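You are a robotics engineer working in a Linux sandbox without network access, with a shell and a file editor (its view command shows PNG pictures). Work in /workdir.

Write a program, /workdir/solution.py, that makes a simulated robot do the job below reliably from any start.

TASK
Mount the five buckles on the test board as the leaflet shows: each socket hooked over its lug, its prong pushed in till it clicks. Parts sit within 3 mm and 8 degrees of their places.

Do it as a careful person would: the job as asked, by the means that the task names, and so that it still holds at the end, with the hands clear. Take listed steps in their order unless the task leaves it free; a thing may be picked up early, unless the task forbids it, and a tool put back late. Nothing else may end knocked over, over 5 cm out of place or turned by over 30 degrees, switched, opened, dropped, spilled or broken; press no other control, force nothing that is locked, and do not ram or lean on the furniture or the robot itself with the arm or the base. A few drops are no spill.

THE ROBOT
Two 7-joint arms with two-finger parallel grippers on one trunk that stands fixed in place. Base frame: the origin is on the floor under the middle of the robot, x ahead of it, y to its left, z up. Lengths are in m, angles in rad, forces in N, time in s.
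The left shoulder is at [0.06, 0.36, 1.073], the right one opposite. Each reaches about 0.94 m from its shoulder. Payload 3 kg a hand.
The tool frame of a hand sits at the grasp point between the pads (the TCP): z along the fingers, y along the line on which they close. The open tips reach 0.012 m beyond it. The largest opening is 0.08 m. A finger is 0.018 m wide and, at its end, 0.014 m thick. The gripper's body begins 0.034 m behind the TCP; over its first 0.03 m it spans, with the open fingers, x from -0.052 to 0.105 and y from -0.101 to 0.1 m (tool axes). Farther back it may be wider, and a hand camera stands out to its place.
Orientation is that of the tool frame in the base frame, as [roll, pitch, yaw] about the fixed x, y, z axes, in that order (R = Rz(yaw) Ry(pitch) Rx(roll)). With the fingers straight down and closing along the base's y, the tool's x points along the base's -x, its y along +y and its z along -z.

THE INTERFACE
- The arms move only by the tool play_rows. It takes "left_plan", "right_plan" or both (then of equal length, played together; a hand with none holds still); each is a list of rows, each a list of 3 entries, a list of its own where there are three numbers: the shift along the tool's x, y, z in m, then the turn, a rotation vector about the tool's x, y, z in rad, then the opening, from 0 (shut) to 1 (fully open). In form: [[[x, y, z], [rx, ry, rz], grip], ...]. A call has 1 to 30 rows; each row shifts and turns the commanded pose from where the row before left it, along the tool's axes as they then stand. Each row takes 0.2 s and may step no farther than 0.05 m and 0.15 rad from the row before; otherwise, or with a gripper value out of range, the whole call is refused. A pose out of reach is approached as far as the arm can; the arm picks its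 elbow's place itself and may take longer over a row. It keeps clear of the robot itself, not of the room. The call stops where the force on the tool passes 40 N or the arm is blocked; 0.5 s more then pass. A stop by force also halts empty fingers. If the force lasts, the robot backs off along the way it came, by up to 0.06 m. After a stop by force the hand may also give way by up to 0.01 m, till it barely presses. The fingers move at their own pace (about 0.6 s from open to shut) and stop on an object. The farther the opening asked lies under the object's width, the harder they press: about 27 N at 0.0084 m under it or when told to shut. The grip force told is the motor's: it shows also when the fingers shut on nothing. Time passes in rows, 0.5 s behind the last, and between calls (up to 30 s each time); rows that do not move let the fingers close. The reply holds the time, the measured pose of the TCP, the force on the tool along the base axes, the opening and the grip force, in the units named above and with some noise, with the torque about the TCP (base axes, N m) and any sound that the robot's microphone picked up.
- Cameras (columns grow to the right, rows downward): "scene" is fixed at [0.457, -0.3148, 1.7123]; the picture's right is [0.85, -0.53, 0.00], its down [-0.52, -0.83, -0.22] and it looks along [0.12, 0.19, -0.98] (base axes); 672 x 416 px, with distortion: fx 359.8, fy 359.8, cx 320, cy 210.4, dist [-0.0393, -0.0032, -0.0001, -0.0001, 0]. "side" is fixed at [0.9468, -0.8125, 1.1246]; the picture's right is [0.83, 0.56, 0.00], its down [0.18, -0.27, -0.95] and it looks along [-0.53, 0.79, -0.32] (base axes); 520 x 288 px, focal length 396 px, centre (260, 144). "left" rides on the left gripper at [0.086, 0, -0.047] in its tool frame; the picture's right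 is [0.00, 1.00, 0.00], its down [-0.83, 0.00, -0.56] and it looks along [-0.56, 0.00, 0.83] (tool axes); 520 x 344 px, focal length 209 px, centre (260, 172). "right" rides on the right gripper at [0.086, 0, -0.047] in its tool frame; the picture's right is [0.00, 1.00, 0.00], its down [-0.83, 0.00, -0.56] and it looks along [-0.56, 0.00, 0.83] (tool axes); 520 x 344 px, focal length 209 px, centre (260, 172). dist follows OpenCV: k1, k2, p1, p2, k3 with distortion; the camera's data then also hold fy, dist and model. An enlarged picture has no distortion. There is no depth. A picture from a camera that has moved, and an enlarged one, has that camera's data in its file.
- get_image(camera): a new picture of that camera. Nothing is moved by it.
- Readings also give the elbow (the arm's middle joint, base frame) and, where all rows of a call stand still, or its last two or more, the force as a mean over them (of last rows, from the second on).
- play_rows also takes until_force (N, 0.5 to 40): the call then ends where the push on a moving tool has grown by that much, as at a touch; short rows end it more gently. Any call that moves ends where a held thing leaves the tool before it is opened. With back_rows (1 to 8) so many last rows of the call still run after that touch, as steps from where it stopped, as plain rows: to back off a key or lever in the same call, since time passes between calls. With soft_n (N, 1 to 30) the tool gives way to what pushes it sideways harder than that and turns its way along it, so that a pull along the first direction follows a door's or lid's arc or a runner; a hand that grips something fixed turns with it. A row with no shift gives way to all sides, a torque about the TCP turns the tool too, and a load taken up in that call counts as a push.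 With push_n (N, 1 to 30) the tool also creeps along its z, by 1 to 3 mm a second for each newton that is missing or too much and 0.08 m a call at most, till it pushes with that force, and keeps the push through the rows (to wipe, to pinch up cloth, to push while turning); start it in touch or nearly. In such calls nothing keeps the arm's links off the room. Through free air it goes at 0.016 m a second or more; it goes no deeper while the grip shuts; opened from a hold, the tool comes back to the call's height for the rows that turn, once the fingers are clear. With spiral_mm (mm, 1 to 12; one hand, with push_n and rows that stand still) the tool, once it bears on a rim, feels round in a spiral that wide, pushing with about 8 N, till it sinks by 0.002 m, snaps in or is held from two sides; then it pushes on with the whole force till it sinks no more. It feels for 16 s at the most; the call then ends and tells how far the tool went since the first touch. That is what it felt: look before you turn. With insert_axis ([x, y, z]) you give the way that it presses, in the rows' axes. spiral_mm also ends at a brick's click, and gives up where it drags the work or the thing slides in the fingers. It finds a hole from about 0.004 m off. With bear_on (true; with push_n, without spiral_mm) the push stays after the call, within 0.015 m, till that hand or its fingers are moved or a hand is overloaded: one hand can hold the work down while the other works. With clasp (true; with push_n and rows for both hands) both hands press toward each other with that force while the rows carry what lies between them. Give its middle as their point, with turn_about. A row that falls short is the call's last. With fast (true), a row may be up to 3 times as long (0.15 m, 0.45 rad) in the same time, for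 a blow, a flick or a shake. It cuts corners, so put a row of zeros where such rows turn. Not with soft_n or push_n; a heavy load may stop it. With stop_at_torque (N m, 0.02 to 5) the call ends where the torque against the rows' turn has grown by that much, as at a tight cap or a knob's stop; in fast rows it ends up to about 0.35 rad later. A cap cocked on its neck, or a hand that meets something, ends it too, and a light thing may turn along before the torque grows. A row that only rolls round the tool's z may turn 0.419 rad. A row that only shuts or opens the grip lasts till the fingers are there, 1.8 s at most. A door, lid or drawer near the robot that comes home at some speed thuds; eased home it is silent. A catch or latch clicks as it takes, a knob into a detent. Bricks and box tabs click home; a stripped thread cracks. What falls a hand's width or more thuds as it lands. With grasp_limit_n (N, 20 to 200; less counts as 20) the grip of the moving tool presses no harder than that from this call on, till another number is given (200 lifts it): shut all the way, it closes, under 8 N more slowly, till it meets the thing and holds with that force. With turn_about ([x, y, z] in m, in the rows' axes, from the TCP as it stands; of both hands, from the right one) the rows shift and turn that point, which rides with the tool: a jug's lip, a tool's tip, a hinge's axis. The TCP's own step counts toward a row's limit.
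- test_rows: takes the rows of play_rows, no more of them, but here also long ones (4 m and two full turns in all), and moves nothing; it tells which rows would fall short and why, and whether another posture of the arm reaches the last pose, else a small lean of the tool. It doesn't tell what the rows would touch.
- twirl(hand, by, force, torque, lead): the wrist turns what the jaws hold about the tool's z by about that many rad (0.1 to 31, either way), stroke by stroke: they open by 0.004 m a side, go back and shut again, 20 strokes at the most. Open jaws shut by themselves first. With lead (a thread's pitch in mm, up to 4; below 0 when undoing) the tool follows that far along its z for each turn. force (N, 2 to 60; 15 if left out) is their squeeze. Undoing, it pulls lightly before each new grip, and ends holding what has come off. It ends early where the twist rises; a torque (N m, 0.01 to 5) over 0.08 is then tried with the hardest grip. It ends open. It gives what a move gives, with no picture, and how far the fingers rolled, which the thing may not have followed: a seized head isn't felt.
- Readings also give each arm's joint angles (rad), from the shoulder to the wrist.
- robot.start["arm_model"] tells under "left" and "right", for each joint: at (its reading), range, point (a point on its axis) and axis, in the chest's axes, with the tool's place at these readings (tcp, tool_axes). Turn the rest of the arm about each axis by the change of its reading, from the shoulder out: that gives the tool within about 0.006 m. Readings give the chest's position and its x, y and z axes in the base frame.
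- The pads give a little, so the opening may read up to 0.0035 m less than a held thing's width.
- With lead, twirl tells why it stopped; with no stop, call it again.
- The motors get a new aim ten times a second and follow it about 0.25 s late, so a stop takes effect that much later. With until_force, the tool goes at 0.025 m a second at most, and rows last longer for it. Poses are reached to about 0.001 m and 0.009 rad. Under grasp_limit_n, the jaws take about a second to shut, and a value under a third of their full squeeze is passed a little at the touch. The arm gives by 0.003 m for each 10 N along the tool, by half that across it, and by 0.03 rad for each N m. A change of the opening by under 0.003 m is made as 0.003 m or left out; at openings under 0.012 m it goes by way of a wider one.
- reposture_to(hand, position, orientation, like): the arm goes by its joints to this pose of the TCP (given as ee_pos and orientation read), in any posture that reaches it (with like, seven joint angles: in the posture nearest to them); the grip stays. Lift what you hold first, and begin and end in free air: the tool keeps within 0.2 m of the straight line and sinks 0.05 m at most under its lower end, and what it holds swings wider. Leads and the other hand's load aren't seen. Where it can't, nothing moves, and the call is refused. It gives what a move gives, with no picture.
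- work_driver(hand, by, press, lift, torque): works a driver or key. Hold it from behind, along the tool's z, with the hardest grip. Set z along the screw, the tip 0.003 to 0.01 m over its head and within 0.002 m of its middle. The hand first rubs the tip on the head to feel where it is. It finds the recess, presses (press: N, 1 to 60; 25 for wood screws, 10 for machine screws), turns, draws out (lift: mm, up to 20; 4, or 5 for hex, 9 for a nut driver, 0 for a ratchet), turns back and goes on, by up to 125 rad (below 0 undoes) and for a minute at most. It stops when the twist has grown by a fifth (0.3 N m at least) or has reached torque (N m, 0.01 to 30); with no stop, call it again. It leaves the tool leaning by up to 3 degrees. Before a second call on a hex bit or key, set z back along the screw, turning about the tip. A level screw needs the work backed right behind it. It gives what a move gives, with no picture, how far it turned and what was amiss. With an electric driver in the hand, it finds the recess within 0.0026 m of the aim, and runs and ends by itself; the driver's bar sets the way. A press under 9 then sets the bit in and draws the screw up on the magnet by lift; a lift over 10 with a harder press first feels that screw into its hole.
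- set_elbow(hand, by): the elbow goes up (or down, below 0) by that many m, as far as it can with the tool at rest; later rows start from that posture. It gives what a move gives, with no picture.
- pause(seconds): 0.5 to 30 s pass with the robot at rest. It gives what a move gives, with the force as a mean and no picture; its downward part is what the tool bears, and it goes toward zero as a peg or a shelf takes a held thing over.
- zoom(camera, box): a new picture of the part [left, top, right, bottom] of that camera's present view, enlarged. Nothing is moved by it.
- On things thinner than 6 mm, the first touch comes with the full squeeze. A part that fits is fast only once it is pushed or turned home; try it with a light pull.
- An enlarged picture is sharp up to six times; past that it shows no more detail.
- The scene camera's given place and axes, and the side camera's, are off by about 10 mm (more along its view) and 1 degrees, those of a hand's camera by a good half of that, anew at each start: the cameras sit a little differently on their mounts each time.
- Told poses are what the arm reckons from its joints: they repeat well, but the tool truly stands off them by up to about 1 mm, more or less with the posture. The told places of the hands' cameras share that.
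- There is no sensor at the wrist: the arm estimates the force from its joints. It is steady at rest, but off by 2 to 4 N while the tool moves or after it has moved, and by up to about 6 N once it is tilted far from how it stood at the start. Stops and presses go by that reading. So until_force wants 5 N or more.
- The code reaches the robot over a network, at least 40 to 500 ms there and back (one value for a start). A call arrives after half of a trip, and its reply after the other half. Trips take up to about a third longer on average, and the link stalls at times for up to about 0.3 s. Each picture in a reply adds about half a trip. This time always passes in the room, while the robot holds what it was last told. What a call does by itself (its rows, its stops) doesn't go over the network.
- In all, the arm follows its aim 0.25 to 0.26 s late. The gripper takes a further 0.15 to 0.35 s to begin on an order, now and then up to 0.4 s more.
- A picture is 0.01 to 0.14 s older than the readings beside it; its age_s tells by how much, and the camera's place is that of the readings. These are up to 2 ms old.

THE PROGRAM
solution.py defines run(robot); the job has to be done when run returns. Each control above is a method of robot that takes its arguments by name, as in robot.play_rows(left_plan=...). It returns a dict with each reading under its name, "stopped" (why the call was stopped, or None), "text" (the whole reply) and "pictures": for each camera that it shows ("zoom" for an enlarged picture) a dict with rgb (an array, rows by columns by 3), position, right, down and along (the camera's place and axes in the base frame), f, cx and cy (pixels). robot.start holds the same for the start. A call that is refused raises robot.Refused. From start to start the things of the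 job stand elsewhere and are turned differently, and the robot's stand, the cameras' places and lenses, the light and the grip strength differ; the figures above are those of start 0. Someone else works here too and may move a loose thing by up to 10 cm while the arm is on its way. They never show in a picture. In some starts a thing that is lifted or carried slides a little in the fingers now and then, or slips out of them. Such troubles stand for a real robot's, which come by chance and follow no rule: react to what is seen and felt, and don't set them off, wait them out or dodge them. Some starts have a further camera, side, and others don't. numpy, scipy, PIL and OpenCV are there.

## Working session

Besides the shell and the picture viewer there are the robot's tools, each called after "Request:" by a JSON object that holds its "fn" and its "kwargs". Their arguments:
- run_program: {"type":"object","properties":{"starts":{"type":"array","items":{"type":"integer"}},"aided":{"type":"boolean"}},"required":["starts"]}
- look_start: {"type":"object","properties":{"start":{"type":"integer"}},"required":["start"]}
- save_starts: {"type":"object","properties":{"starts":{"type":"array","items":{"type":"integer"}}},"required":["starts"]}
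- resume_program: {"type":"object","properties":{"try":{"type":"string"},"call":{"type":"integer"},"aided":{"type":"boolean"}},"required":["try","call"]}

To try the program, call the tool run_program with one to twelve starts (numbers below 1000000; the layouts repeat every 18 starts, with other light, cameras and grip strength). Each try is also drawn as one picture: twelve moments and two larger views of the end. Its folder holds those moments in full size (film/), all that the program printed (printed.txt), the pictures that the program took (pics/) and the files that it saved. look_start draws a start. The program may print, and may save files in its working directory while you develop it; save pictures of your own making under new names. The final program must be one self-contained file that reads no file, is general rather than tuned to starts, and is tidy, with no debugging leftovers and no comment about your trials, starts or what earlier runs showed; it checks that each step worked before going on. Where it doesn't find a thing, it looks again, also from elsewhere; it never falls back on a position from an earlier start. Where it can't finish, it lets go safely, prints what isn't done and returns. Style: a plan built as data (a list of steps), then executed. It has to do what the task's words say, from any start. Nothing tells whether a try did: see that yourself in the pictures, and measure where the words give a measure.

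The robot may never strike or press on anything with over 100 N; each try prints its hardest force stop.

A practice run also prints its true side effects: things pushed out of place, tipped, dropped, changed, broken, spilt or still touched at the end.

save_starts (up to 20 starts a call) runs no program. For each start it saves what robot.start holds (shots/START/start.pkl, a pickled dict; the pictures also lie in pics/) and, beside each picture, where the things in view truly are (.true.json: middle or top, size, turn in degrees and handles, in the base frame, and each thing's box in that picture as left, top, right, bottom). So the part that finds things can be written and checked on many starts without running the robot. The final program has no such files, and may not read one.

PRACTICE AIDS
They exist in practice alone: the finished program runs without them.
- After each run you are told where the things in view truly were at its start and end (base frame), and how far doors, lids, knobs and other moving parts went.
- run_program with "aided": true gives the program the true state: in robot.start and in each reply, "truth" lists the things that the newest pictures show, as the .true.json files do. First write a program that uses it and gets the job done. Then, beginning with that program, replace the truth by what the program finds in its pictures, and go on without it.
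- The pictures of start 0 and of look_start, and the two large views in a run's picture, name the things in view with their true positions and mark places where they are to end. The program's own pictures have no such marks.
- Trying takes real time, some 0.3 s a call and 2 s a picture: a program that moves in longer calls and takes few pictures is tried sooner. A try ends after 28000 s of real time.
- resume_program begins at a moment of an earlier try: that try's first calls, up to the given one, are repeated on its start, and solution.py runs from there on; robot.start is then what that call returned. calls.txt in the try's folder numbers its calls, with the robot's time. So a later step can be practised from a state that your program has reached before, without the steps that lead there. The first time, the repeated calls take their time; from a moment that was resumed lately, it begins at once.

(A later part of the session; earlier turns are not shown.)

View /workdir/m.png

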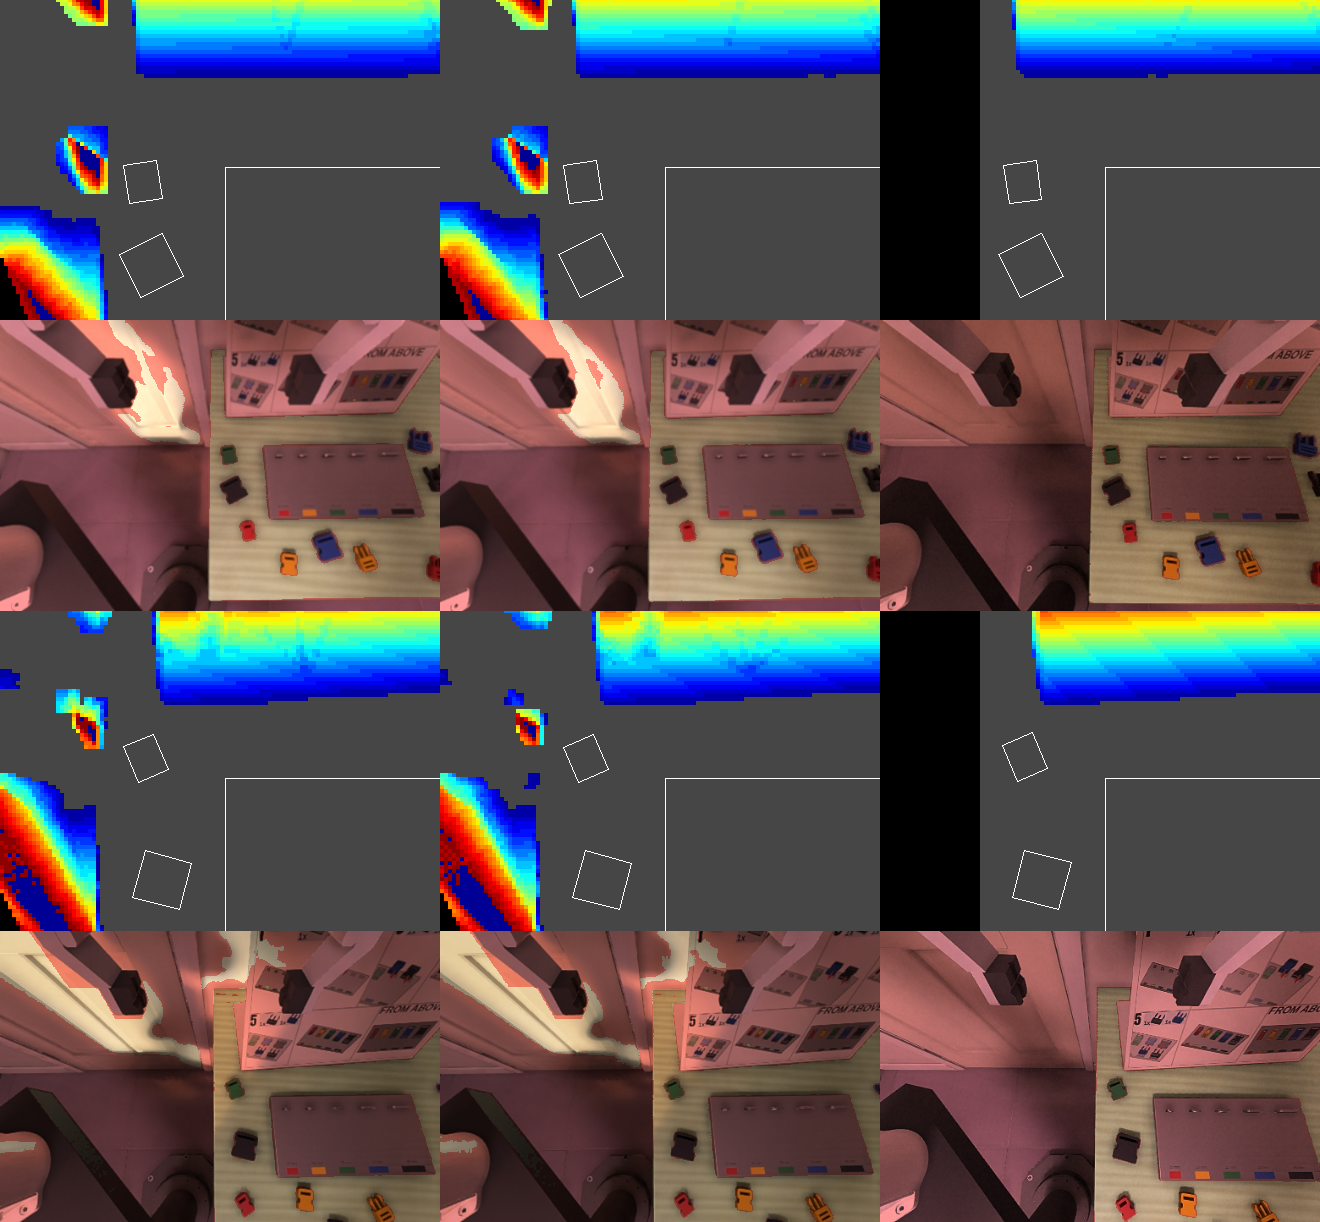

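```bash
cd /workdir && cat src/f_bench.py src/g_plan.py
```

```text
# ---------------------------------------------------------------------------
# The bench: where things are, and how the arms get about among them
# ---------------------------------------------------------------------------

STANDING, RECOGNISED, CONFIRMED = 0.72, 0.6, 0.5
OVER_ALL, ROOM_FOR_TWO = 0.30, 0.42
CAUTION = 5 * MM
LEANING_RISE = 11 * MM

# Round the board's middle: how far back and how high a camera goes, with the hand's heading and lean in degrees.
CALIBRATION_LOOKS = [(0.11, 0.24, 0, 0), (0.1, 0.22, 55, -20), (0.06, 0.23, 0, -25), (0.1, 0.22, -55, -20),
                     (0.19, 0.18, 0, 15)]
# Where a camera goes in the board's frame, again with heading and lean.
SURVEY_LOOKS = [((x, y, 0.385), 0, -18) for x, y in
                ((0, -0.2), (-0.22, -0.2), (-0.28, 0.04), (0, 0), (0.28, 0.02), (0.28, -0.22))]
SECOND_LOOKS = [((x, y, 0.385), 20, -5) for x, y in
                ((0.35, -0.12), (0.14, -0.12), (0.14, 0.05), (-0.14, 0.05), (-0.14, -0.12))]


class Bench:
    def __init__(self, robot):
        self.robot = robot
        self.arms = [Arm(robot, side) for side in ("left", "right")]
        self.arm = None
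        self.board = self.clutter = None
        self.places, self.maps = {}, []
        self.surveyed = False
        self.askew, self.latched, self.passed = set(), set(), set()
        self.mishaps = Counter()

    # What is where

    def is_at(self, part, place, shift, turn):
        """Whether a part is known to lie near a pose on the board."""
        if part not in self.places:
            return False
        distance, angle = apart(self.places[part], self.board @ place)
        return distance < shift and angle < turn

    def hooked(self, colour):
        return self.is_at(SOCKETS[colour], SOCKETS[colour].seat, 3 * MM, 8 * DEG)

    def mounted(self, part):
        return self.hooked(part.colour) and (part.kind == "socket" or part.colour in self.latched)

    def corners(self, part):
        return carried(self.places[part], part.shape.corners)

    def over_board(self, points):
        return (abs(carried(inverse(self.board), points)[..., :2]) < np.multiply(BOARD_HALF, MM)).all()

    def clearance(self, points, ignored=()):
        """The least level distance from these points to anything that is as high as they are."""
        heights = points[:, 2] - self.board[2, 3]
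        if heights.min() < TABLE_Z + 1 * MM:
            return -1.0
        least = self.clutter.clearance(points) - CAUTION
        points = points[heights < (LUG_HEIGHT + 2) * MM]
        if not len(points):
            return least
        boxes = [(pose, part.shape.corners) for part, pose in self.places.items() if part not in ignored]
        for pose, corners in boxes + [(self.board, corners) for corners in (BOARD_PLATE, *LUGS)]:
            low, high = corners.min(0), corners.max(0)
            local = (points - pose[:3, 3]) @ pose[:3, :3]
            local = local[local[:, 2] < high[2] + 1.5 * MM, :2]
            gaps = np.maximum(np.maximum(low[:2] - local, local - high[:2]), 0)
            least = min(least, np.hypot(*gaps.T).min(initial=1.0))
        return least

    # Getting about

    def crew(self):
        """The arm nearer to the board, and the other one too if it can work there past the first one's home."""
        near, far = sorted(self.arms, key=lambda arm: np.linalg.norm(arm.shoulder - self.board[:3, 3]))
        return [near, far] if np.linalg.norm((near.home - self.board)[:2, 3]) > ROOM_FOR_TWO else [near]

    def lifted(self, tool, height):
        """A pose of the working hand, raised if need be to this height over the board."""
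        return self.arm.within_reach(raised(tool, max(0.0, self.board[2, 3] + height - tool[2, 3])), 2 * MM)

    def park(self):
        if self.arm:
            self.arm.travel([self.lifted(self.arm.pose, OVER_ALL), self.arm.home])
            self.arm = None

    def use(self, arm):
        """Bring this arm to work and the other out of its way."""
        if arm is not self.arm:
            self.park()
            self.arm = arm
        if not arm.calibrated:
            self.calibrate()
        return arm

    def routes(self, start, goal):
        """Ways from one tool pose to another: low and straight ones, then higher ones, then sloping ones."""
        def in_front(tool, line):
            return rigid(min(0.0, line - carried(inverse(self.board), tool[:3, 3])[1]) * self.board[:3, 1]) @ tool

        lowest = max(start[2, 3], goal[2, 3]) - self.board[2, 3]
        heights = (lowest, 0.08, 0.12, 0.17, 0.23, OVER_ALL)
        for height in sorted(heights, key=lambda height: (height < lowest, abs(height - lowest))):
            first, last = self.lifted(start, height), self.lifted(goal, height)
            for line in (np.inf, 0.0, -0.08):
                yield [first, in_front(first, line), in_front(last, line), last, goal]

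    def go(self, goal, load=np.zeros((0, 3))):
        """Take the working hand, with a load at these points of its frame, to a pose in free air."""
        arm = self.arm
        points = np.vstack([hand_points(arm.jaws), load])

        def passable(tool):
            at_an_end = any(np.linalg.norm((tool - end)[:2, 3]) + 0.1 * apart(tool, end)[1] < 20 * MM
                            for end in (arm.pose, goal))
            return arm.has_room(tool) and (at_an_end or self.clearance(carried(tool, points)) > 4 * MM)

        for stations in self.routes(arm.pose, goal):
            if all(passable(tool) for tool in arm.path(stations)):
                return arm.travel(stations)
        raise Trouble(f"there is no clear way for the {arm.side} hand")

    def look_from(self, eye, heading, lean, over=OVER_ALL):
        """A picture from a place that is given in the board's frame and reached at the height `over`."""
        arm = self.arm
        goal = arm.viewpoint(carried(self.board, eye), yaw_of(self.board) + heading * DEG, lean * DEG)
        arm.travel([self.lifted(arm.pose, over), self.lifted(goal, over), goal])
        arm.unwind()
        arm.settle()
        return arm.look()

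    # Finding things

    def first_pictures(self):
        """Pictures that may show the board: those at hand, then new ones from other places."""
        yield from self.robot.start["pictures"].values()
        height, width = np.shape(self.robot.start["pictures"]["scene"]["rgb"])[:2]
        for left, top in itertools.product((1, 0, 2), repeat=2):
            box = [left * width // 4, top * height // 4, (left + 2) * width // 4, (top + 2) * height // 4]
            yield self.robot.zoom(camera="scene", box=box)["pictures"]["zoom"]
        for arm in self.arms:
            for swing in (0, 35 * DEG, -35 * DEG):
                place = arm.shoulder + [0.42 * np.cos(swing), 0.42 * np.sin(swing), 0.03]
                arm.travel([tool_at(place, swing - 90 * DEG, -10 * DEG)])
                yield self.robot.get_image(camera=arm.side)["pictures"][arm.side]
            arm.travel([arm.home])

    def find_board(self):
        """Clear the view, find the board, and set the nearer arm to work on it."""
        self.arm = None
        for arm in self.arms:
            arm.travel([raised(arm.pose, max(0.0, arm.home[2, 3] - arm.pose[2, 3])), arm.home])
        for picture in self.first_pictures():
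            if marks := find_marks(View(picture)):
                self.board = marks[0]
                for arm in self.arms:
                    arm.travel([arm.home])
                self.use(self.crew()[0])
                return
        raise Trouble("the board is nowhere to be seen")

    def calibrate(self):
        """Learn from the board how the working hand's camera sits on its mount."""
        arm = self.arm
        easy = wrapped(arm.easy_heading(self.board[:3, 3]) - yaw_of(self.board)) / DEG
        views = []
        for back, height, heading, lean in CALIBRATION_LOOKS:
            heading += easy - np.clip(easy, -70, 70)
            eye = carried(level((0, -0.01, 0), heading * DEG), (0, -back, height))
            views.append(self.look_from(eye, heading, lean, over=0.13 if views else OVER_ALL))
        board, fix, support = calibrate([self.without(view, PARTS) for view in views]) or (None, None, 0)
        if support < RECOGNISED:
            raise Trouble(f"the {arm.side} camera does not make out the board")
        if any(other.calibrated for other in self.arms):
            arm.frame = self.board @ inverse(board)
        else:
            self.board = board
        arm.fix, arm.calibrated = fix, True

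    def check_board(self, view):
        """Follow the board if a picture shows that it has been moved."""
        marks = find_marks(view)
        if marks and np.linalg.norm((marks[0] - self.board)[:2, 3]) > 3 * MM:
            guess = level([*marks[0][:2, 3], self.board[2, 3]], yaw_of(marks[0]))
            before, now = (fit(BOARD, [view], pose, [5 * MM, 5 * MM, 0], [0, 0, 2 * DEG], 6 * MM)
                           for pose in (self.board, guess))
            found = max(before, now, key=lambda option: option.support)
            if found.support > CONFIRMED and apart(found.pose, self.board)[0] > 2.5 * MM:
                self.places = {part: found.pose @ inverse(self.board) @ pose
                               for part, pose in self.places.items() if self.mounted(part)}
                self.board = found.pose

    def without(self, view, parts):
        """A picture with these parts left out, as far as their places are known."""
        view = copy.deepcopy(view)
        for part in set(parts) & set(self.places):
            view.hide(self.corners(part))
        return view

    def close_up(self, corners, margin, subjects):
        """An enlarged picture in which the mounted parts, but for the subjects, are left out."""
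        return self.without(self.arm.look(corners, margin), set(filter(self.mounted, PARTS)) - set(subjects))

    def recognise(self, view):
        """Look closer at each patch that has the colour of a missing part; gives those that match none."""
        doubtful = []
        for colour in STRAP:
            halves = SOCKETS[colour], PRONGS[colour]
            for spot in colour_spots(self.without(view, halves), self.board, colour):
                if missing := [part for part in halves if part not in self.places]:
                    whole = self.arm.look([spot], 0.75 * PRONGS[colour].size[0] + 12 * MM)
                    close = self.without(whole, filter(self.mounted, PARTS))
                    fits = {part: fit_anyhow(part.shape, close, spot) for part in missing}
                    part = max(fits, key=lambda part: fits[part].support)
                    if fits[part].support > RECOGNISED and has_colour(close, part, fits[part].pose):
                        self.places[part] = fits[part].pose
                    else:
                        doubtful.append((colour, whole, spot))
        return doubtful

    def was_free(self, spot):
        """Whether a spot lies on the table, where some survey has shown nothing but the kit."""
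        return any(old.clearance(spot[None]) > 0 and old.inside_edge(spot[None]) > 0 for old in self.maps)

    def find_askew(self, part, doubtful):
        """Seek a part that stands on edge or leans on something, where most pictures agree on it."""
        fits = []
        for colour, view, spot in doubtful:
            if colour == part.colour and self.was_free(spot):
                view = self.without(view, (SOCKETS[colour], PRONGS[colour]))
                flat, *on_edge = (fit_anyhow(part.shape, view, spot, rest) for rest in [np.eye(4)] + ON_EDGE)
                fits += [found for found in on_edge if found.support > STANDING and has_colour(view, part, found.pose)]
                if has_colour(view, part, flat.pose):
                    fits.append(flat._replace(pose=raised(flat.pose, LEANING_RISE)))
        if fits:
            middles = np.array([carried(found.pose, part.shape.middle) for found in fits])
            extents = np.array([found.extent for found in fits])
            backing = (np.linalg.norm(middles - middles[:, None], axis=-1) < 8 * MM) @ extents ** 2
            self.places[part] = fits[np.argmax(backing * extents)].pose
            self.askew.add(part)

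    def survey(self):
        """Look the table over afresh: the board, the loose parts and whatever is in the way."""
        if not any(arm.calibrated for arm in self.arms):
            self.find_board()
        self.use(self.crew()[0])
        self.places = {part: pose for part, pose in self.places.items() if self.mounted(part)}
        self.arm.jaws = FULL_OPENING
        views, doubtful = [], []
        for look in SURVEY_LOOKS + SECOND_LOOKS:
            if look in SECOND_LOOKS and len(self.places) == len(PARTS):
                break
            views.append(self.look_from(*look))
            if len(views) == 1:
                self.check_board(views[0])
            doubtful += self.recognise(views[-1])
        for part in PARTS:
            if part not in self.places:
                self.find_askew(part, doubtful)
        kit = [self.corners(part) for part in self.places] + [carried(self.board, BOARD_PLATE)]
        self.clutter = Clutter(self.board, views, kit)
        self.maps.append(self.clutter)
        self.surveyed = True

    def confirm(self, part):
        """Measure a part from close by; gives whether it lay just where it was thought to."""
        before = self.places[part]
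        view = self.close_up(self.corners(part), 12 * MM, [part])
        found = fit_lying(part.shape, view, before, 12 * MM, 15 * DEG)
        if found.support < RECOGNISED:
            del self.places[part]
            raise Trouble(f"the {part.name} is not where it was")
        self.places[part] = found.pose
        distance, angle = apart(before, found.pose)
        return distance < 2.5 * MM and angle < 3 * DEG
# ---------------------------------------------------------------------------
# Choosing how to take a part, or how to slide it to where it can be taken
# ---------------------------------------------------------------------------

# `hold` is the tool's pose in the part's frame. With a `goal`, shut fingertips slide the part there.
Approach = namedtuple("Approach", "arm hold jaws goal")

TIP_GAP = 2.5 * MM
LOOK_BACK = 75 * MM
CARRY_HEIGHT = 32 * MM

# Headings and leans of the hand in degrees. Mounting needs the jaws on a part's sides and the camera behind it.
MOUNTING_GRIPS = [(0, lean) for lean in (0, 10, 18)]
ALL_GRIPS = list(itertools.product((0, 90, -90, 180), (0, 10, 18, -12, -25)))
PINCH_LEANS = (0, -25, 18)
PRESSES = list(itertools.product(range(-180, 180, 15), (0, 18, -20, -35), (0, -1, 1)))


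def tips_over(place, heading, lean):
    """The tool pose that sets the pads over a place, with their lowest edge at its height."""
    height = FINGER_END * np.cos(lean) + FINGER_HALF_WIDTH * abs(np.sin(lean))
    return level(place, heading) @ tool_at((0, -9 * MM * np.sin(lean), height), 0, lean)


def grip_hold(part, heading, lean):
    """The hold that sets the pads low on a part's sides or, if the heading is crosswise, on its ends."""
    spot = part.waist if abs(np.cos(heading)) > 0.5 else part.shape.middle[1]
    return tips_over((0, spot, TIP_GAP), heading, lean)


def press_hold(part, heading, lean, side):
    """The hold that sets the lowest edge of the shut fingertips on a part's back, in its middle or to one side."""
    edge = shifted(np.sign(lean) * FINGER_HALF_WIDTH, 0, FINGER_END)
    spot = side * (part.size[0] / 2 - 8 * MM), part.back, part.size[2]
    return tool_at(spot, heading, lean) @ inverse(edge)


def span(part, hold):
    """How wide a part is between the jaws."""
    return abs(hold[:3, 1]) @ part.size


def way_in(tool):
    """The pose from which a hand looks at its work, the pose just over it, and the pose at it."""
    return tool @ shifted(z=-LOOK_BACK), raised(tool, 18 * MM), tool


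def room_for(bench, tools, jaws, ignored):
    return min(bench.clearance(carried(tool, hand_points(jaws)), ignored) for tool in tools)


def choose_grip(bench, part, pose, mounting, spare=0.0):
    """The best way to take a part from this pose to its seat, or else to its lane; or None."""
    needed = 1.5 * MM * (1 + bench.mishaps[part] % 3) + spare
    goal = bench.board @ (part.seat if mounting else part.lane)
    grips, options = MOUNTING_GRIPS if mounting else ALL_GRIPS, []
    for (rank, arm), (heading, lean) in itertools.product(enumerate(bench.crew()), grips):
        hold = grip_hold(part, heading * DEG, lean * DEG)
        taking, leaving = way_in(pose @ hold), way_in(goal @ hold)
        if (all(arm.can_reach(tool, 3 * MM + spare) for tool in taking)
                and all(arm.can_reach(tool, 10 * MM) for tool in leaving)):
            strain = max(0.0, 1 - min(arm.slack(tool) for tool in taking + leaving) / (30 * MM))
            swing = abs(arm.twist(taking[0]) - arm.twist(arm.pose)) / np.pi
            cost = abs(lean) / 18 + 5 * bool(heading) + 4 * strain + 4 * rank + swing
            options.append((cost, arm, hold, taking if mounting else taking + leaving))
    for _, arm, hold, tools in sorted(options, key=lambda option: option[0]):
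        for play in (9 * MM, 5 * MM):
            if all(room_for(bench, [tool], span(part, hold) + play, [part]) > needed for tool in tools):
                return Approach(arm, hold, span(part, hold) + play, None)
    return None


def slides_freely(bench, part, poses):
    """Whether a part can slide through these poses without meeting anything or leaving its ground."""
    low, high = part.shape.corners.min(0), part.shape.corners.max(0)
    body = box_points((low[0], high[0]), (low[1], high[1]), (5 * MM, 5 * MM), 4 * MM)[::2]
    at_end = carried(poses[-1], part.shape.corners)
    if poses[0][2, 3] > bench.board[2, 3] + TABLE_Z / 2:
        supported = bench.over_board(at_end)
    else:
        supported = bench.clutter.inside_edge(at_end) > 8 * MM
    at_first = bench.clearance(carried(poses[0], body), [part])
    return supported and all(
        bench.clearance(carried(pose, body), [part]) > min(4 * MM, at_first + 0.5 * MM * (count - 1))
        for count, pose in enumerate(poses) if count)


def choose_slide(bench, part, pose):
    """The shortest straight slide after which a part can be taken; or None."""
    presses = []
    for (rank, arm), (heading, lean, side) in itertools.product(enumerate(bench.crew()), PRESSES):
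        hold = press_hold(part, heading * DEG, lean * DEG, side)
        tools = way_in(pose @ hold)
        if all(arm.can_reach(tool, 5 * MM) for tool in tools):
            room = room_for(bench, tools, 0.0, [part])
            if room > 2 * MM:
                cost = abs(lean) / 30 + abs(heading) / 180 + 3 * abs(side) + 4 * rank
                presses.append((cost - 2 * min(room, arm.slack(tools[-1]), 20 * MM) / (20 * MM), arm, hold))
    presses.sort(key=lambda press: press[0])
    for distance, bearing in itertools.product((12, 24, 36, 50, 70, 95, 125, 160, 200), range(0, 360, 15)):
        goal = rigid(distance * MM * np.array([np.cos(bearing * DEG), np.sin(bearing * DEG), 0])) @ pose
        poses = [pose] + between(pose, goal, 6 * MM, 1)
        if not (presses and slides_freely(bench, part, poses) and choose_grip(bench, part, goal, False, 5 * MM)):
            continue
        for _, arm, hold in presses:
            tools = [stage @ hold for stage in poses[::-2]] + [way_in(goal @ hold)[0]]
            if all(arm.can_reach(tool, 5 * MM) for tool in tools) and room_for(bench, tools, 0.0, [part]) > 2 * MM:
                return Approach(arm, hold, 0.0, goal)
    return None


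def stands_on_edge(pose):
    return upright_axis(pose) != 2


def choose_pinch(bench, part, pose, lean):
    """The best way to take hold of a part, off its middle and off square if need be; or None."""
    points, body = carried(pose, part.shape.points), carried(pose, (0, part.back, part.shape.middle[2]))
    ground = bench.board[2, 3] + (0 if bench.over_board(body) else TABLE_Z)
    top = points[:, 2].max()
    heights = np.arange(max(ground + TIP_GAP, top - 36 * MM), top - 5 * MM, 3 * MM)
    options = []
    for heading, aside in itertools.product(np.arange(0, 360, 15) * DEG, spaced(part.size[0] / 2, 3 * MM)):
        frame = level(body, heading) @ shifted(y=aside)
        along, across, _ = carried(inverse(frame), points).T
        along = along[abs(across) < FINGER_HALF_WIDTH + 3 * MM]
        squareness = abs(frame[:3, 0] @ pose[:3, :2]).max()
        if len(along) and np.ptp(along) < FULL_OPENING - 12 * MM and squareness > (0.95 if stands_on_edge(pose) else 0):
            place = carried(frame, ((along.min() + along.max()) / 2, 0, 0))[:2]
            options += [(abs(aside) / (6 * MM) + 10 * (1 - squareness) + count + 4 * rank, arm,
                         tips_over((*place, height), heading, lean), round(np.ptp(along) + 12 * MM, 3))
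                        for count, height in enumerate(heights) for rank, arm in enumerate(bench.crew())]
    loose = [other for other in bench.places if not bench.mounted(other)]
    needed = 1.5 * MM * (1 + bench.mishaps[part] % 3)
    for _, arm, tool, jaws in sorted(options, key=lambda option: option[0]):
        tools = [tool, raised(tool, CARRY_HEIGHT)]
        if (all(arm.can_reach(stage, 3 * MM) for stage in tools) and room_for(bench, tools, jaws, [part]) > needed
                and all(room_for(bench, [tool], shut * MM, loose) > needed for shut in range(0, int(jaws / MM), 20))):
            return Approach(arm, inverse(pose) @ tool, jaws, None)
    return None


def choose_release(bench, part, held, lean):
    """The tool pose, leaning this far, at which to let a pinched part go in its lane; or None."""
    arm, spot = bench.arm, carried(bench.board @ part.lane, part.shape.middle * [1, 1, 0])
    tools = []
    for heading in np.arange(0, 360, 15) * DEG:
        tool = tool_at(spot + [0, 0, FINGER_END + 2 * TIP_GAP], heading, lean)
        tools.append(shifted(*(spot - carried(tool @ held, part.shape.middle))[:2]) @ tool)
    for tool in sorted(tools, key=lambda tool: apart(tool @ held, bench.board)[1]):
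        stages = [tool, raised(tool, CARRY_HEIGHT)]
        if (all(arm.can_reach(stage, 10 * MM) for stage in stages)
                and room_for(bench, stages, round(min(arm.opening + 14 * MM, FULL_OPENING), 3), [part]) > 2 * MM):
            return tool
    return None
```

```bash
cd /workdir && cat src/h_steps.py src/d_arm.py; cat x/debug.py
```

```text
# ---------------------------------------------------------------------------
# The steps
# ---------------------------------------------------------------------------

TOUCH, JAM, HARDEST_PUSH = 6, 11, 31
LUG_TRIALS = MM * np.array([(0, 0), (0, 1.7), (0, -1.7), (1.7, 0), (-1.7, 0), (0, 3.2), (0, -3.2)])


def draw_back(bench, part, pose):
    """Lift the hand off a part that should now lie in a pose, and see how it lies."""
    arm = bench.arm
    bench.places[part] = pose
    look = way_in(arm.pose)[0]
    arm.move(raised(arm.pose, 22 * MM), 6 * MM)
    arm.travel([look])
    bench.confirm(part)


def slide(bench, part, approach):
    """Press lightly on a part with the shut fingertips and slide it to its goal."""
    arm, pose = approach.arm, bench.places[part]
    _, over, tool = way_in(pose @ approach.hold)
    arm.travel([over])
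    arm.lower(raised(tool, 5 * MM), 4 * MM, JAM)
    if arm.stopped or abs(arm.lower(raised(tool, -5 * MM), 1 * MM, TOUCH) - 5 * MM) > 4 * MM:
        raise Trouble(f"the fingertips did not find the {part.name}")
    start = arm.pose
    pressed = raised(start, -2 * MM)
    arm.follow([pressed] + between(pressed, approach.goal @ inverse(pose) @ pressed, 4 * MM, 1), until_force=2 * JAM)
    draw_back(bench, part, shifted(*(arm.pose - start)[:2, 3]) @ pose)


def grip(bench, part, mounting):
    """Shut the jaws on a part, after sliding it clear if need be; gives its pose in the tool's frame."""
    for _ in range(8):
        pose = bench.places[part]
        approach = choose_grip(bench, part, pose, mounting)
        if not approach and not mounting:
            approach = choose_slide(bench, part, pose)
        if not approach:
            raise Trouble(f"the {part.name} cannot be got at")
        arm = bench.use(approach.arm)
        arm.jaws = approach.jaws
        bench.go(way_in(pose @ approach.hold)[0])
        if room_for(bench, [arm.pose], arm.jaws, [part]) > 25 * MM:
            arm.unwind()
        arm.settle()
        if not bench.confirm(part):
            continue
        if approach.goal is not None:
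            slide(bench, part, approach)
            continue
        _, over, tool = way_in(bench.places[part] @ approach.hold)
        arm.travel([over])
        if arm.lower(tool, 3 * MM, TOUCH + 2) > 2.5 * MM:
            raise Trouble(f"something is in the way of the fingers at the {part.name}")
        arm.set_jaws(0.0)
        shortfall = span(part, approach.hold) - arm.opening
        if not -1.5 * MM < shortfall < 9 * MM:
            raise Trouble(f"the jaws missed the {part.name}")
        # Taken by its ends, a prong is shoved forward till a pad meets its middle tine.
        return inverse(arm.pose) @ bench.places[part] @ shifted(y=abs(approach.hold[1, 1]) * shortfall / 2)
    raise Trouble(f"the {part.name} does not stay where it can be taken")


def carry(bench, part, held, pose):
    """Lift a gripped part and bring it over a pose on the board."""
    arm = bench.arm
    bench.places.pop(part, None)
    goal = raised(pose @ inverse(held), CARRY_HEIGHT)
    arm.move(raised(arm.pose, goal[2, 3] - arm.pose[2, 3]), 10 * MM)
    if arm.stopped:
        raise Trouble(f"the {part.name} did not come up")
    bench.go(goal, carried(held, part.shape.corners))


def in_hand(bench, part, held):
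    """Where a part sits in the jaws now, given where it sat before."""
    arm = bench.arm
    arm.settle()
    if arm.opening < part.size[0] / 2:
        raise Trouble(f"the {part.name} has slipped out of the jaws")
    view = arm.look(carried(arm.pose @ held, part.shape.corners), 8 * MM)
    found = fit_held(part.shape, view, arm.pose, held)
    return inverse(arm.pose) @ found.pose if found.support > CONFIRMED else held


def can_level(bench, held, pose):
    """Whether the hand can set a part down level in a pose, given how it holds it."""
    tool = pose @ inverse(held)
    return bench.arm.can_reach(tool) and bench.clearance(carried(tool, HAND_BODY)) > -CAUTION


def release(bench, part, pose):
    bench.arm.set_jaws(bench.arm.opening + 9 * MM)
    draw_back(bench, part, pose)


def set_down(bench, part, held):
    """Carry a gripped part to its lane and lay it down there."""
    arm, lane = bench.arm, bench.board @ part.lane
    carry(bench, part, held, lane)
    seen = in_hand(bench, part, held)
    tool = lane @ inverse(seen if can_level(bench, seen, lane) else held)
    arm.travel([raised(tool, CARRY_HEIGHT)])
    arm.lower(raised(tool, 6 * MM), 3 * MM, TOUCH)
    if not arm.stopped:
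        arm.lower(raised(tool, -2 * MM), 1 * MM, TOUCH)
    release(bench, part, lane)


def fetch(bench, part):
    """Pinch a part that lies askew or wedged as best one can, and let it fall flat in its lane."""
    bench.askew.discard(part)
    bench.surveyed = False
    pose = bench.places[part]
    approach = next(filter(None, (choose_pinch(bench, part, pose, lean * DEG) for lean in PINCH_LEANS)), None)
    if not approach:
        raise Trouble(f"the {part.name} cannot be got at")
    arm = bench.use(approach.arm)
    arm.jaws = approach.jaws
    bench.go(raised(pose @ approach.hold, CARRY_HEIGHT))
    arm.settle()
    arm.lower(pose @ approach.hold, 3 * MM, TOUCH + 2)
    arm.set_jaws(0.0)
    if arm.opening < 5 * MM:
        raise Trouble(f"the jaws missed the {part.name}")
    held = inverse(arm.pose) @ pose
    tool = choose_release(bench, part, held, -45 * DEG if stands_on_edge(pose) else 0.0)
    if tool is None:
        raise Trouble(f"there is no room for the {part.name} in its lane")
    carry(bench, part, held, tool @ held)
    arm.settle()
    arm.lower(tool, 2 * MM, TOUCH)
    arm.set_jaws(arm.opening + 14 * MM)
    arm.move(raised(arm.pose, CARRY_HEIGHT), 6 * MM)


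def lay(bench, part):
    """Take a part whichever way it can be taken and lay it square in its lane."""
    set_down(bench, part, grip(bench, part, mounting=False))


def hook(bench, socket):
    """Lower a socket's slot over its lug, feeling round for it if need be."""
    seat = bench.board @ socket.seat
    held = seen = grip(bench, socket, mounting=True)
    arm = bench.arm
    carry(bench, socket, held, seat)
    for trial in LUG_TRIALS:
        seen = in_hand(bench, socket, seen)
        if not can_level(bench, seen, seat):
            break
        tool = seat @ shifted(*trial) @ inverse(seen)
        arm.move(raised(tool, CARRY_HEIGHT), 4 * MM)
        arm.move(raised(tool, (LUG_HEIGHT + 4) * MM), 3 * MM)
        arm.settle()
        down = raised(tool, -1 * MM)
        left = arm.lower(down, 1 * MM, TOUCH + 2)
        if 3.5 * MM < left < (LUG_HEIGHT - 1) * MM:
            left = arm.lower(raised(arm.pose, -left), 1 * MM, JAM)
        if left < 4 * MM:
            release(bench, socket, seat)
            return
        arm.move(raised(arm.pose, CARRY_HEIGHT - left), 4 * MM)
    set_down(bench, socket, held)


def press_home(arm, ahead):
    """Push harder, a little at a time, till the latch is heard, then take the push off again."""
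    at_rest = arm.force - (arm.force @ ahead) * ahead
    for _ in range(12):
        if arm.clicked() or -arm.force @ ahead > HARDEST_PUSH:
            break
        aside = arm.force - (arm.force @ ahead) * ahead - at_rest
        arm.follow([rigid(1.5 * MM * ahead + 0.1 * MM * aside) @ arm.pose])
    for _ in range(4):
        if -arm.force @ ahead < 3:
            break
        arm.move(rigid(0.25 * MM * (arm.force - at_rest)) @ arm.pose, 3 * MM)


def holds_a_pull(arm, ahead):
    arm.move(rigid(-8 * MM * ahead) @ arm.pose, 1 * MM, until_force=TOUCH)
    return bool(arm.stopped)


def push(bench, prong):
    """Bring a prong, just clear of the board, into its socket and press till it clicks."""
    held = grip(bench, prong, mounting=True)
    arm = bench.arm
    mouth = level(bench.places[SOCKETS[prong.colour]][:3, 3], yaw_of(bench.board))
    ahead = mouth[:3, 1]

    def depth():
        return ((arm.pose @ held)[:3, 3] - mouth[:3, 3]) @ ahead

    def tool(at_depth):
        return mouth @ shifted(0, at_depth, 0.5 * MM) @ inverse(held)

    arm.heard = ""
    arm.move(tool(min(depth() + 2 * MM, 0.0)), 2 * MM, until_force=JAM)
    while (before := depth()) < -4 * MM:
        arm.move(tool(0.0), 2.5 * MM, until_force=JAM)
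        if depth() < min(before + 2 * MM, -4 * MM):
            arm.move(tool(prong.lane[1, 3] - prong.seat[1, 3]), 3 * MM)
            raise Trouble(f"the {prong.name} catches on its socket")
    press_home(arm, ahead)
    if not (arm.clicked() or holds_a_pull(arm, ahead)):
        raise Trouble(f"the {prong.name} did not click")
    arm.set_jaws(arm.opening + 9 * MM)
    arm.move(raised(arm.pose, 22 * MM), 6 * MM)
    bench.places[prong] = mouth
    bench.latched.add(prong.colour)
    inspect(bench, prong)


def inspect(bench, prong):
    """See that a buckle is shut and on its lug."""
    colour, seat = prong.colour, bench.board @ prong.seat
    parts, shape = (SOCKETS[colour], prong), buckle_shape(colour)
    bench.go(way_in(seat @ tool_at((0, 5 * MM, 20 * MM), 0, 10 * DEG))[0])
    found = fit_lying(shape, bench.close_up(carried(seat, shape.corners), 6 * MM, parts), seat, 5 * MM, 8 * DEG)
    bench.places.update(dict.fromkeys(parts, found.pose))
    if found.support < CONFIRMED or not bench.hooked(colour):
        bench.latched.discard(colour)
        for part in parts:
            del bench.places[part]
        raise Trouble(f"the {colour} buckle is not as it should be")


def sign_off(bench, prong):
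    inspect(bench, prong)
    bench.passed.add(prong.colour)


def let_go(bench):
    """Set down whatever the working hand still holds, and lift the hand clear."""
    arm = bench.arm
    if not arm or not arm.calibrated:
        return
    arm.settle()
    if arm.jaws == 0 and arm.opening > 5 * MM:
        arm.lower(raised(arm.pose, bench.board[2, 3] + TABLE_Z + FINGER_END - arm.pose[2, 3]), 2 * MM, TOUCH)
        arm.set_jaws(arm.opening + 9 * MM)
    arm.move(bench.lifted(arm.pose, 0.08), 8 * MM)


# ---------------------------------------------------------------------------
# The plan
# ---------------------------------------------------------------------------

Step = namedtuple("Step", "task part action done")

LEAFLET_ORDER = ("green", "yellow", "red", "black", "blue")
ROUNDS, TRIES = 2, 10


def lies_flat(bench, part):
    return bench.mounted(part) or part not in bench.askew or is_lined_up(bench, part)


def is_handy(bench, socket):
    """Whether a socket can go straight to its lug, or is there already."""
    if bench.mounted(socket):
        return True
    found = bench.surveyed and socket in bench.places
    return found and choose_grip(bench, socket, bench.places[socket], mounting=True) is not None


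def is_lined_up(bench, prong):
    """Whether a prong lies in line with its socket, before it or in it."""
    stages = [prong.lane] + between(prong.lane, prong.seat, 3 * MM, 1)
    return any(bench.is_at(prong, stage, 6 * MM, 12 * DEG) for stage in stages)


def has_passed(bench, prong):
    return prong.colour in bench.passed


PLAN = [
    *(step for colour in LEAFLET_ORDER for step in (
        Step("get it to lie flat", SOCKETS[colour], fetch, lies_flat),
        Step("lay it where the jaws have room", SOCKETS[colour], lay, is_handy),
        Step("hook it over its lug", SOCKETS[colour], hook, Bench.mounted))),
    *(step for colour in LEAFLET_ORDER for step in (
        Step("get it to lie flat", PRONGS[colour], fetch, lies_flat),
        Step("lay it before its socket", PRONGS[colour], lay, is_lined_up),
        Step("push it in till it clicks", PRONGS[colour], push, Bench.mounted))),
    *(Step("see that its buckle still holds", PRONGS[colour], sign_off, has_passed) for colour in STRAP)]


def next_step(bench, tries):
    """The first step that is still to do, leaving out a buckle for which a step has run out of tries."""
    given_up = set()
    for step in PLAN:
        if step.part.colour not in given_up and not step.done(bench, step.part):
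            if tries[step] < TRIES:
                return step
            given_up.add(step.part.colour)
    return None


def perform(bench, step):
    """Do a step, unless a fresh look at the table shows that another is due."""
    if bench.surveyed and step.part in bench.places:
        step.action(bench, step.part)
    else:
        bench.survey()
        if step.part not in bench.places:
            raise Trouble("it is nowhere to be seen")


def attempt(bench, label, action, *arguments):
    """Run an action and tell whether it got through."""
    try:
        action(bench, *arguments)
        return True
    except (Trouble, bench.robot.Refused, ValueError, cv2.error) as trouble:
        print(f"{label}: {trouble}")
        return False


def recover(bench, part):
    """After a mishap, let go and trust nothing; a part that keeps giving trouble may be lying askew."""
    bench.mishaps[part] += 1
    if bench.mishaps[part] % 2 == 0:
        bench.askew.add(part)
    bench.surveyed = False
    attempt(bench, "letting go", let_go)


def run(robot):
    bench = Bench(robot)
    for _ in range(ROUNDS):
        tries = Counter()
        while step := next_step(bench, tries):
            tries[step] += 1
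            if not attempt(bench, f"{step.part.name}, {step.task}", perform, step):
                recover(bench, step.part)
    attempt(bench, "withdrawing", Bench.park)
    for colour in LEAFLET_ORDER:
        if left := [step for step in PLAN if step.part.colour == colour and not step.done(bench, step.part)]:
            print(f"Not done: the {colour} buckle, from this step on: {left[0].part.name}, {left[0].task}.")
# ---------------------------------------------------------------------------
# An arm
# ---------------------------------------------------------------------------

FULL_OPENING = 80 * MM
FINGER_END, FINGER_HALF_WIDTH = 13 * MM, 9 * MM
WRIST_BACK, WRIST_ASIDE = 0.207, 0.088
FULL_FOLD, FULL_STRETCH = 0.22, 0.72
HANDS_APART = 0.165
WRIST_SWING, ELBOW_DRIFT = 155 * DEG, 35 * DEG
LONGEST_CALL = 30


class Trouble(Exception):
    """Something went wrong; the message tells what."""


def finger_boxes(opening):
    """The tips and roots of both fingers as ranges along the tool's axes."""
    return [((-half, half), sorted((side * opening / 2, side * (opening / 2 + thickness))), depth)
            for side in (-1, 1)
            for half, thickness, depth in ((FINGER_HALF_WIDTH, 14.5 * MM, (-6 * MM, FINGER_END)),
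                                           (10.5 * MM, 26 * MM, (-34 * MM, -6 * MM)))]


HAND_BOXES = MM * np.array([
    [(-21, 21), (-101, 101), (-60, -34)],
    [(-30, 30), (-101, 101), (-100, -60)],
    [(-52, -30), (-15, 15), (-90, -50)],
    [(78, 110), (-21, 21), (-72, -38)],
    [(30, 80), (-15, 15), (-100, -60)],
    [(-50, 50), (-50, 50), (-290, -100)]])
HAND_BODY = np.vstack([box_points(*box, 16 * MM) for box in HAND_BOXES])


@functools.lru_cache(maxsize=None)
def hand_points(opening):
    """Points that fill the hand, set closest in the fingertips."""
    return np.vstack([HAND_BODY] + [box_points(*box, 3.5 * MM if box[2][1] > 0 else 9 * MM)
                                    for box in finger_boxes(opening)])


class Arm:
    """One arm with its gripper and its camera."""

    def __init__(self, robot, side):
        self.robot, self.side = robot, side
        model = robot.start["arm_model"][side]
        self.shoulder = np.add(robot.start["chest position"], model["point"][0])
        self.home = tool_at(self.shoulder + [0.32, 0, 0.08], -90 * DEG)
        self.first_joint_sense = np.sign(model["axis"][0][2])
        self.jaws = FULL_OPENING
        self.frame = self.fix = np.eye(4)
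        self.calibrated = False
        self.heard = ""
        self.read(robot.start)
        self.lens = View(robot.start["pictures"][side])
        self.mount = inverse(self.pose) @ self.lens.told

    @property
    def pose(self):
        return self.frame @ self.told

    def read(self, reply):
        angles = reply[f"{self.side}_orientation"]
        self.told = rigid(reply[f"{self.side}_ee_pos"], Rotation.from_euler("xyz", angles).as_rotvec())
        self.joints = reply[f"{self.side}_joint angles"]
        self.opening = reply[f"{self.side}_opening"]
        self.force = np.array(reply[f"{self.side}_ft_force"])
        self.stopped = reply.get("stopped")
        self.heard += str(reply.get("heard", ""))

    def clicked(self):
        return "snap" in self.heard or "click" in self.heard

    def slack(self, tool):
        """By how much a tool pose lies within the arm's reach, at its far or its near end."""
        flange = carried(tool, (0, 0, -WRIST_BACK)) - self.shoulder
        along = flange @ tool[:3, 2]
        wrist = np.hypot(along, np.linalg.norm(flange - along * tool[:3, 2]) - WRIST_ASIDE)
        return min(FULL_STRETCH - wrist, wrist - FULL_FOLD, np.linalg.norm(flange[:2]) - FULL_FOLD)

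    def bearing(self, place):
        return np.arctan2(*(place - self.shoulder)[1::-1])

    def easy_heading(self, place):
        """The heading that leaves the last joint in the middle of its range."""
        return self.bearing(place) - (45 if self.side == "right" else 135) * DEG

    def twist(self, tool):
        return wrapped(heading_of(tool) - self.easy_heading(tool[:3, 3]))

    def has_room(self, tool, margin=0.0):
        """Whether a tool pose has this much slack and keeps clear of the other arm at its home."""
        gap = carried(tool, (0, 0, -WRIST_BACK)) - self.home[:3, 3] * [1, -1, 1]
        return self.slack(tool) > margin and np.linalg.norm([*gap[:2], min(gap[2], 0)]) > HANDS_APART

    def can_reach(self, tool, margin=0.0):
        return self.has_room(tool, margin) and abs(self.twist(tool)) < WRIST_SWING

    def within_reach(self, tool, margin):
        """A tool pose, shifted towards the shoulder or away from it if it lacks room."""
        outward = (tool[:3, 3] - self.shoulder) * [1, 1, 0]
        outward /= np.linalg.norm(outward)
        options = (rigid(shift * outward) @ tool for shift in sorted(spaced(0.4, 0.01), key=abs))
        return next((option for option in options if self.has_room(option, margin)), tool)

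    def viewpoint(self, eye, heading, lean):
        """A tool pose that brings the camera as near to this place and heading as is easy to reach."""
        easy, bias = self.easy_heading(eye), self.twist(self.pose) / 2
        twist = np.clip(wrapped(heading - easy - bias) + bias, -125 * DEG, 125 * DEG)
        tool = tool_at((0, 0, 0), easy + twist, lean)
        return self.within_reach(rigid(eye - carried(tool, self.mount[:3, 3])) @ tool, 40 * MM)

    def plan(self, poses):
        """The rows that lead through these poses, as an argument for the robot."""
        steps = [inverse(a) @ b for a, b in zip([self.pose] + poses, poses)]
        rows = [[step[:3, 3].tolist(), turn_of(step).tolist(), self.jaws / FULL_OPENING] for step in steps]
        return {f"{self.side}_plan": rows}

    def follow(self, poses, **options):
        """Go through these poses, unless something stops the arm."""
        for first in range(0, len(poses), LONGEST_CALL):
            self.read(self.robot.play_rows(**self.plan(poses[first:first + LONGEST_CALL]), **options))
            if self.stopped:
                break

    def move(self, target, step, **options):
        self.follow(between(self.pose, target, step, 0.05), **options)

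    def path(self, stations):
        """Poses that lead through the stations, with the wrist turning the way that its range allows."""
        poses = [self.pose]
        for station in stations:
            turn = self.twist(station) - self.twist(poses[-1])
            if abs(turn) > 90 * DEG:
                middle = (station[:3, 3] + poses[-1][:3, 3]) / 2
                halfway = tool_at(middle, self.easy_heading(middle) + self.twist(poses[-1]) + turn / 2)
                poses += between(poses[-1], halfway, 30 * MM, 0.12)
            distance, angle = apart(poses[-1], station)
            if distance > 0.1 * MM or angle > 0.1 * DEG:
                poses += between(poses[-1], station, 30 * MM, 0.12) + [station]
        return poses[1:]

    def travel(self, stations):
        """Go briskly through free air."""
        self.follow(self.path(stations))
        if self.stopped:
            raise Trouble(f"the {self.side} arm did not get through: {self.stopped}")
        distance, angle = apart(self.pose, stations[-1])
        if distance > 10 * MM or angle > 5 * DEG:
            raise Trouble(f"the {self.side} arm fell short")

    def unwind(self):
        """Bring the elbow back over the line from the shoulder to the hand, if it has drifted aside."""
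        if abs(self.joints[2]) > ELBOW_DRIFT:
            upright = np.array(self.joints, float)
            upright[[0, 2, 4]] = self.first_joint_sense * self.bearing(self.told[:3, 3]), 0, 0
            angles = Rotation.from_matrix(self.told[:3, :3]).as_euler("xyz")
            with contextlib.suppress(self.robot.Refused):
                self.read(self.robot.reposture_to(hand=self.side, position=self.told[:3, 3].tolist(),
                                                  orientation=angles.tolist(), like=upright.tolist()))

    def lower(self, target, step, force):
        """Go down to a pose, but only till the hand touches; gives the height that is left."""
        self.move(target, step, until_force=force)
        return self.pose[2, 3] - target[2, 3]

    def set_jaws(self, opening):
        self.jaws = min(opening, FULL_OPENING)
        self.follow([self.pose] * 3)

    def look(self, points=None, margin=0.0):
        """A picture from the hand camera, enlarged on these points if any are given."""
        if points is None:
            picture = self.robot.get_image(camera=self.side)["pictures"][self.side]
        else:
            camera, size = self.pose @ self.mount @ self.fix, self.lens.size
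            pixels = self.lens.project(points, camera)
            pad = margin * self.lens.focal / np.linalg.norm(np.mean(points, 0) - camera[:3, 3])
            low, high = pixels.min(0) - pad, pixels.max(0) + pad
            half = size / 2 * np.clip(((high - low) / size).max(), 1 / 6, 0.95)
            middle = np.clip((low + high) / 2, half, size - half)
            box = np.round([*(middle - half), *(middle + half)]).astype(int).tolist()
            picture = self.robot.zoom(camera=self.side, box=box)["pictures"]["zoom"]
        view = View(picture, self.fix, self.frame)
        for box in finger_boxes(self.opening):
            view.hide(carried(self.pose, box_points(*box)))
        return view

    def settle(self):
        self.read(self.robot.pause(seconds=0.5))
import pickle,time,traceback
np.set_printoptions(precision=3,suppress=True,linewidth=200)
def show(T): return np.r_[T[:3,3]*1e3,turn_of(T)/DEG].round(1).tolist()
_D=dict(n=0,t=0,bench=None,calls=0); _log=open('log.txt','w')
def L(*a): print('%6.1f #%d'%(_D['t'],_D['calls']),*a,file=_log,flush=True)
def dump(view,items,tag,zoom=1):
    if _D['n']>1200: return 0
    im=cv2.resize((255*(view.rgb.clip(0,255)/255)**.75).astype(np.uint8),None,fx=zoom,fy=zoom,interpolation=cv2.INTER_CUBIC)
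    for k,(shape,pose) in enumerate(items):
        q=view.project(carried(pose,shape.points)); ok=view.shows(q)&shape.visible_from(carried(inverse(pose),view.camera[:3,3]))
        for p in q[ok]: cv2.circle(im,tuple(np.round((p+.5)*zoom-.5).astype(int).tolist()),0,[(0,255,255),(255,0,255),(255,255,255)][k%3],-1)
    _D['n']+=1; cv2.putText(im,'%d %s'%(_D['n'],tag),(5,20),0,.6,(255,255,0),2)
    cv2.imwrite('ov_%03d.jpg'%_D['n'],im[...,::-1]); return _D['n']
def inb(p): return show(inverse(_D['bench'].board)@p)
def name_of(shape): return next((p.name for p in PARTS if p.shape is shape),'buckle')
def wrap(owner,name,after=None,before=None):
    f=owner[name] if isinstance(owner,dict) else getattr(owner,name)
    def g(*a,**k):
        if before: before(*a,**k)
        t=time.time(); r=f(*a,**k); _D['dt']=time.time()-t
        if after: after(r,*a,**k)
        return r
    if isinstance(owner,dict): owner[name]=g
    else: setattr(owner,name,g)
G=globals(); _keep=[]
def keep(tag,view,shape,guess,r): 
    if r.support<.75 and _D['n']<500:
        d=dict(view.__dict__); d['rgb']=d['rgb'].astype(np.uint8); pickle.dump((tag,d,name_of(shape),guess,r.pose,r.support,_D['n']),open('fit%03d.pkl'%_D['n'],'wb'))
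def _read(r,arm,reply):
    _D['t']=reply.get('time',0); arm.q=np.array(reply[arm.side+'_joint angles']); arm.elb=np.array(reply[arm.side+'_elbow'])
    if reply.get('heard'): L('   HEARD',reply['heard'])
    if reply.get('stopped') and 'as much as was asked' not in reply['stopped']: L('   STOP',reply['stopped'][:200])
wrap(Arm,'read',_read)
wrap(Bench,'__init__',lambda r,b,robot:_D.update(bench=b))
wrap(Bench,'calibrate',lambda r,b:L('cal',b.arm.side,show(b.board),'fix',show(b.arm.fix),'frame',show(b.arm.frame)))
wrap(G,'calibrate',lambda r,v:L('cal support',r and round(float(r[2]),2)))
_in=[0]
def _any(r,shape,view,spot,rest=None): _in[0]=0; L('  anyhow',name_of(shape),inb(r.pose),'%.2f'%r.support,'ov',dump(view,[(shape,r.pose)],name_of(shape)+' %.2f'%r.support)); keep('any',view,shape,spot,r)
wrap(G,'fit_anyhow',_any,lambda *a:_in.__setitem__(0,1))
def _ly(r,shape,view,guess,*a):
    if not _in[0]: L('  lying',name_of(shape),'moved',show(inverse(guess)@r.pose),'at',inb(r.pose),'%.2f'%r.support,'ov',dump(view,[(shape,r.pose)],name_of(shape)+' %.2f'%r.support)); keep('lying',view,shape,guess,r)
wrap(G,'fit_lying',_ly)
def _h(r,shape,view,tool,held): L('  held',name_of(shape),show(inverse(tool@held)@r.pose),'%.2f'%r.support,'ov',dump(view,[(shape,r.pose)],'held %.2f'%r.support)); keep('held',view,shape,(tool,held),r)
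wrap(G,'fit_held',_h)
def _cl(r,c,board,views,kit):
    _D['maps']=_D.get('maps',0)+1
    if _D['maps']<25: pickle.dump(dict(board=board,views=[dict(v.__dict__,rgb=v.rgb.astype(np.uint8)) for v in views],kit=kit,places={p.name:q for p,q in _D['bench'].places.items()}),open('map%d.pkl'%_D['maps'],'wb'))
wrap(Clutter,'__init__',_cl)
wrap(Bench,'survey',lambda r,b:L('survey missing',[p.name for p in PARTS if p not in b.places]),lambda b:L('SURVEY'))
def _ap(tag):
    def f(r,bench,part,pose,mounting=None,spare=0):
        if not spare and not _D.get('quiet'): L(' ',tag,part.name,r and (r.arm.side,'hold',show(r.hold@inverse(tool_at((0,0,0)))),'jaws %.0f'%(r.jaws*1e3),'slack %.0f'%(r.arm.slack(pose@r.hold)*1e3),r.goal is not None and show(inverse(pose)@r.goal)),'%.1fs'%_D['dt'])
    return f
wrap(G,'choose_grip',_ap('GRIP')); wrap(G,'choose_slide',_ap('SLIDE'))
wrap(Arm,'lower',lambda r,arm,t,step,force:L('   lower left %.1f'%(r*1e3),'off',((arm.pose-t)[:2,3]@_D['bench'].board[:2,:2]*1e3).round(1),'F',arm.force,bool(arm.stopped)))
wrap(Arm,'set_jaws',lambda r,arm,o:L('   jaws %.1f -> %.1f'%(o*1e3,arm.opening*1e3)))
def _fo(r,arm,poses,**k):
    if _D.get('press'): L('   press',inb(arm.pose)[:3],(arm.force@_D['bench'].board[:3,:3]).round(1))
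wrap(Arm,'follow',_fo)
wrap(G,'press_home',lambda *a:_D.update(press=0),lambda arm,*a:(_D.update(press=1),_fo(0,arm,0)))
def _tr(arm,st):
    if _D['bench'] is not None and _D['bench'].clutter is not None and len(st)==5: L('   route',arm.side,[tuple(np.round(inb(s)[:3]).astype(int).tolist()) for s in st[:4]])
def swivel(arm):
    w=carried(arm.told,(0,0,-WRIST_BACK))-arm.shoulder; n=np.cross([0,0,1],w); n/=np.linalg.norm(n); return (arm.elb-arm.shoulder)@n
def _tr2(r,arm,st): L('      Q',arm.side[0],arm.q,'elbow',arm.elb,'aside %.3f'%swivel(arm),'twist %.0f'%(arm.twist(arm.pose)/DEG),'slack %.3f'%arm.slack(arm.pose),'err %.1f %.1f'%(apart(arm.pose,st[-1])[0]*1e3,apart(arm.pose,st[-1])[1]/DEG))
_travel=Arm.travel
def _travel2(arm,st):
    _tr(arm,st)
    try: _travel(arm,st)
    finally: _tr2(0,arm,st)
Arm.travel=_travel2
_unw=Arm.unwind
def _unw2(arm):
    q=arm.q.copy(); p=arm.pose; _unw(arm)
    if abs(q[2])>ELBOW_DRIFT: L('      UNWIND',q,'->',arm.q,'moved %.1f'%(apart(p,arm.pose)[0]*1e3))
Arm.unwind=_unw2
_ns=next_step
def next_step(b,t):
    _D['quiet']=1; s=_ns(b,t); _D['quiet']=0; L('STEP',s and (s.part.name,s.task,t[s])); return s
_print=print
def print(*a,**k):
    if 'file' not in k: L('PRINT',*a)
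    if 'file' in k or 'Not done' in a[0] and 'holds' in a[0]: _print(*a,**k)
class Counting:
    def __init__(s,r): s.r=r
    def __getattr__(s,n):
        v=getattr(s.r,n)
        if n in('start','Refused'): return v
        def f(**k):
            _D['calls']+=1; r=v(**k)
            if _D.get('gf') is None and max(r.get('right_gripper_force',0),r.get('left_gripper_force',0))>5: _D['gf']=1; L('gripforce',r.get('right_gripper_force'),r.get('left_gripper_force'))
            return r
        return f
_run=run
def run(robot):
    try: _run(Counting(robot))
    except Exception: L(traceback.format_exc()); raise
```

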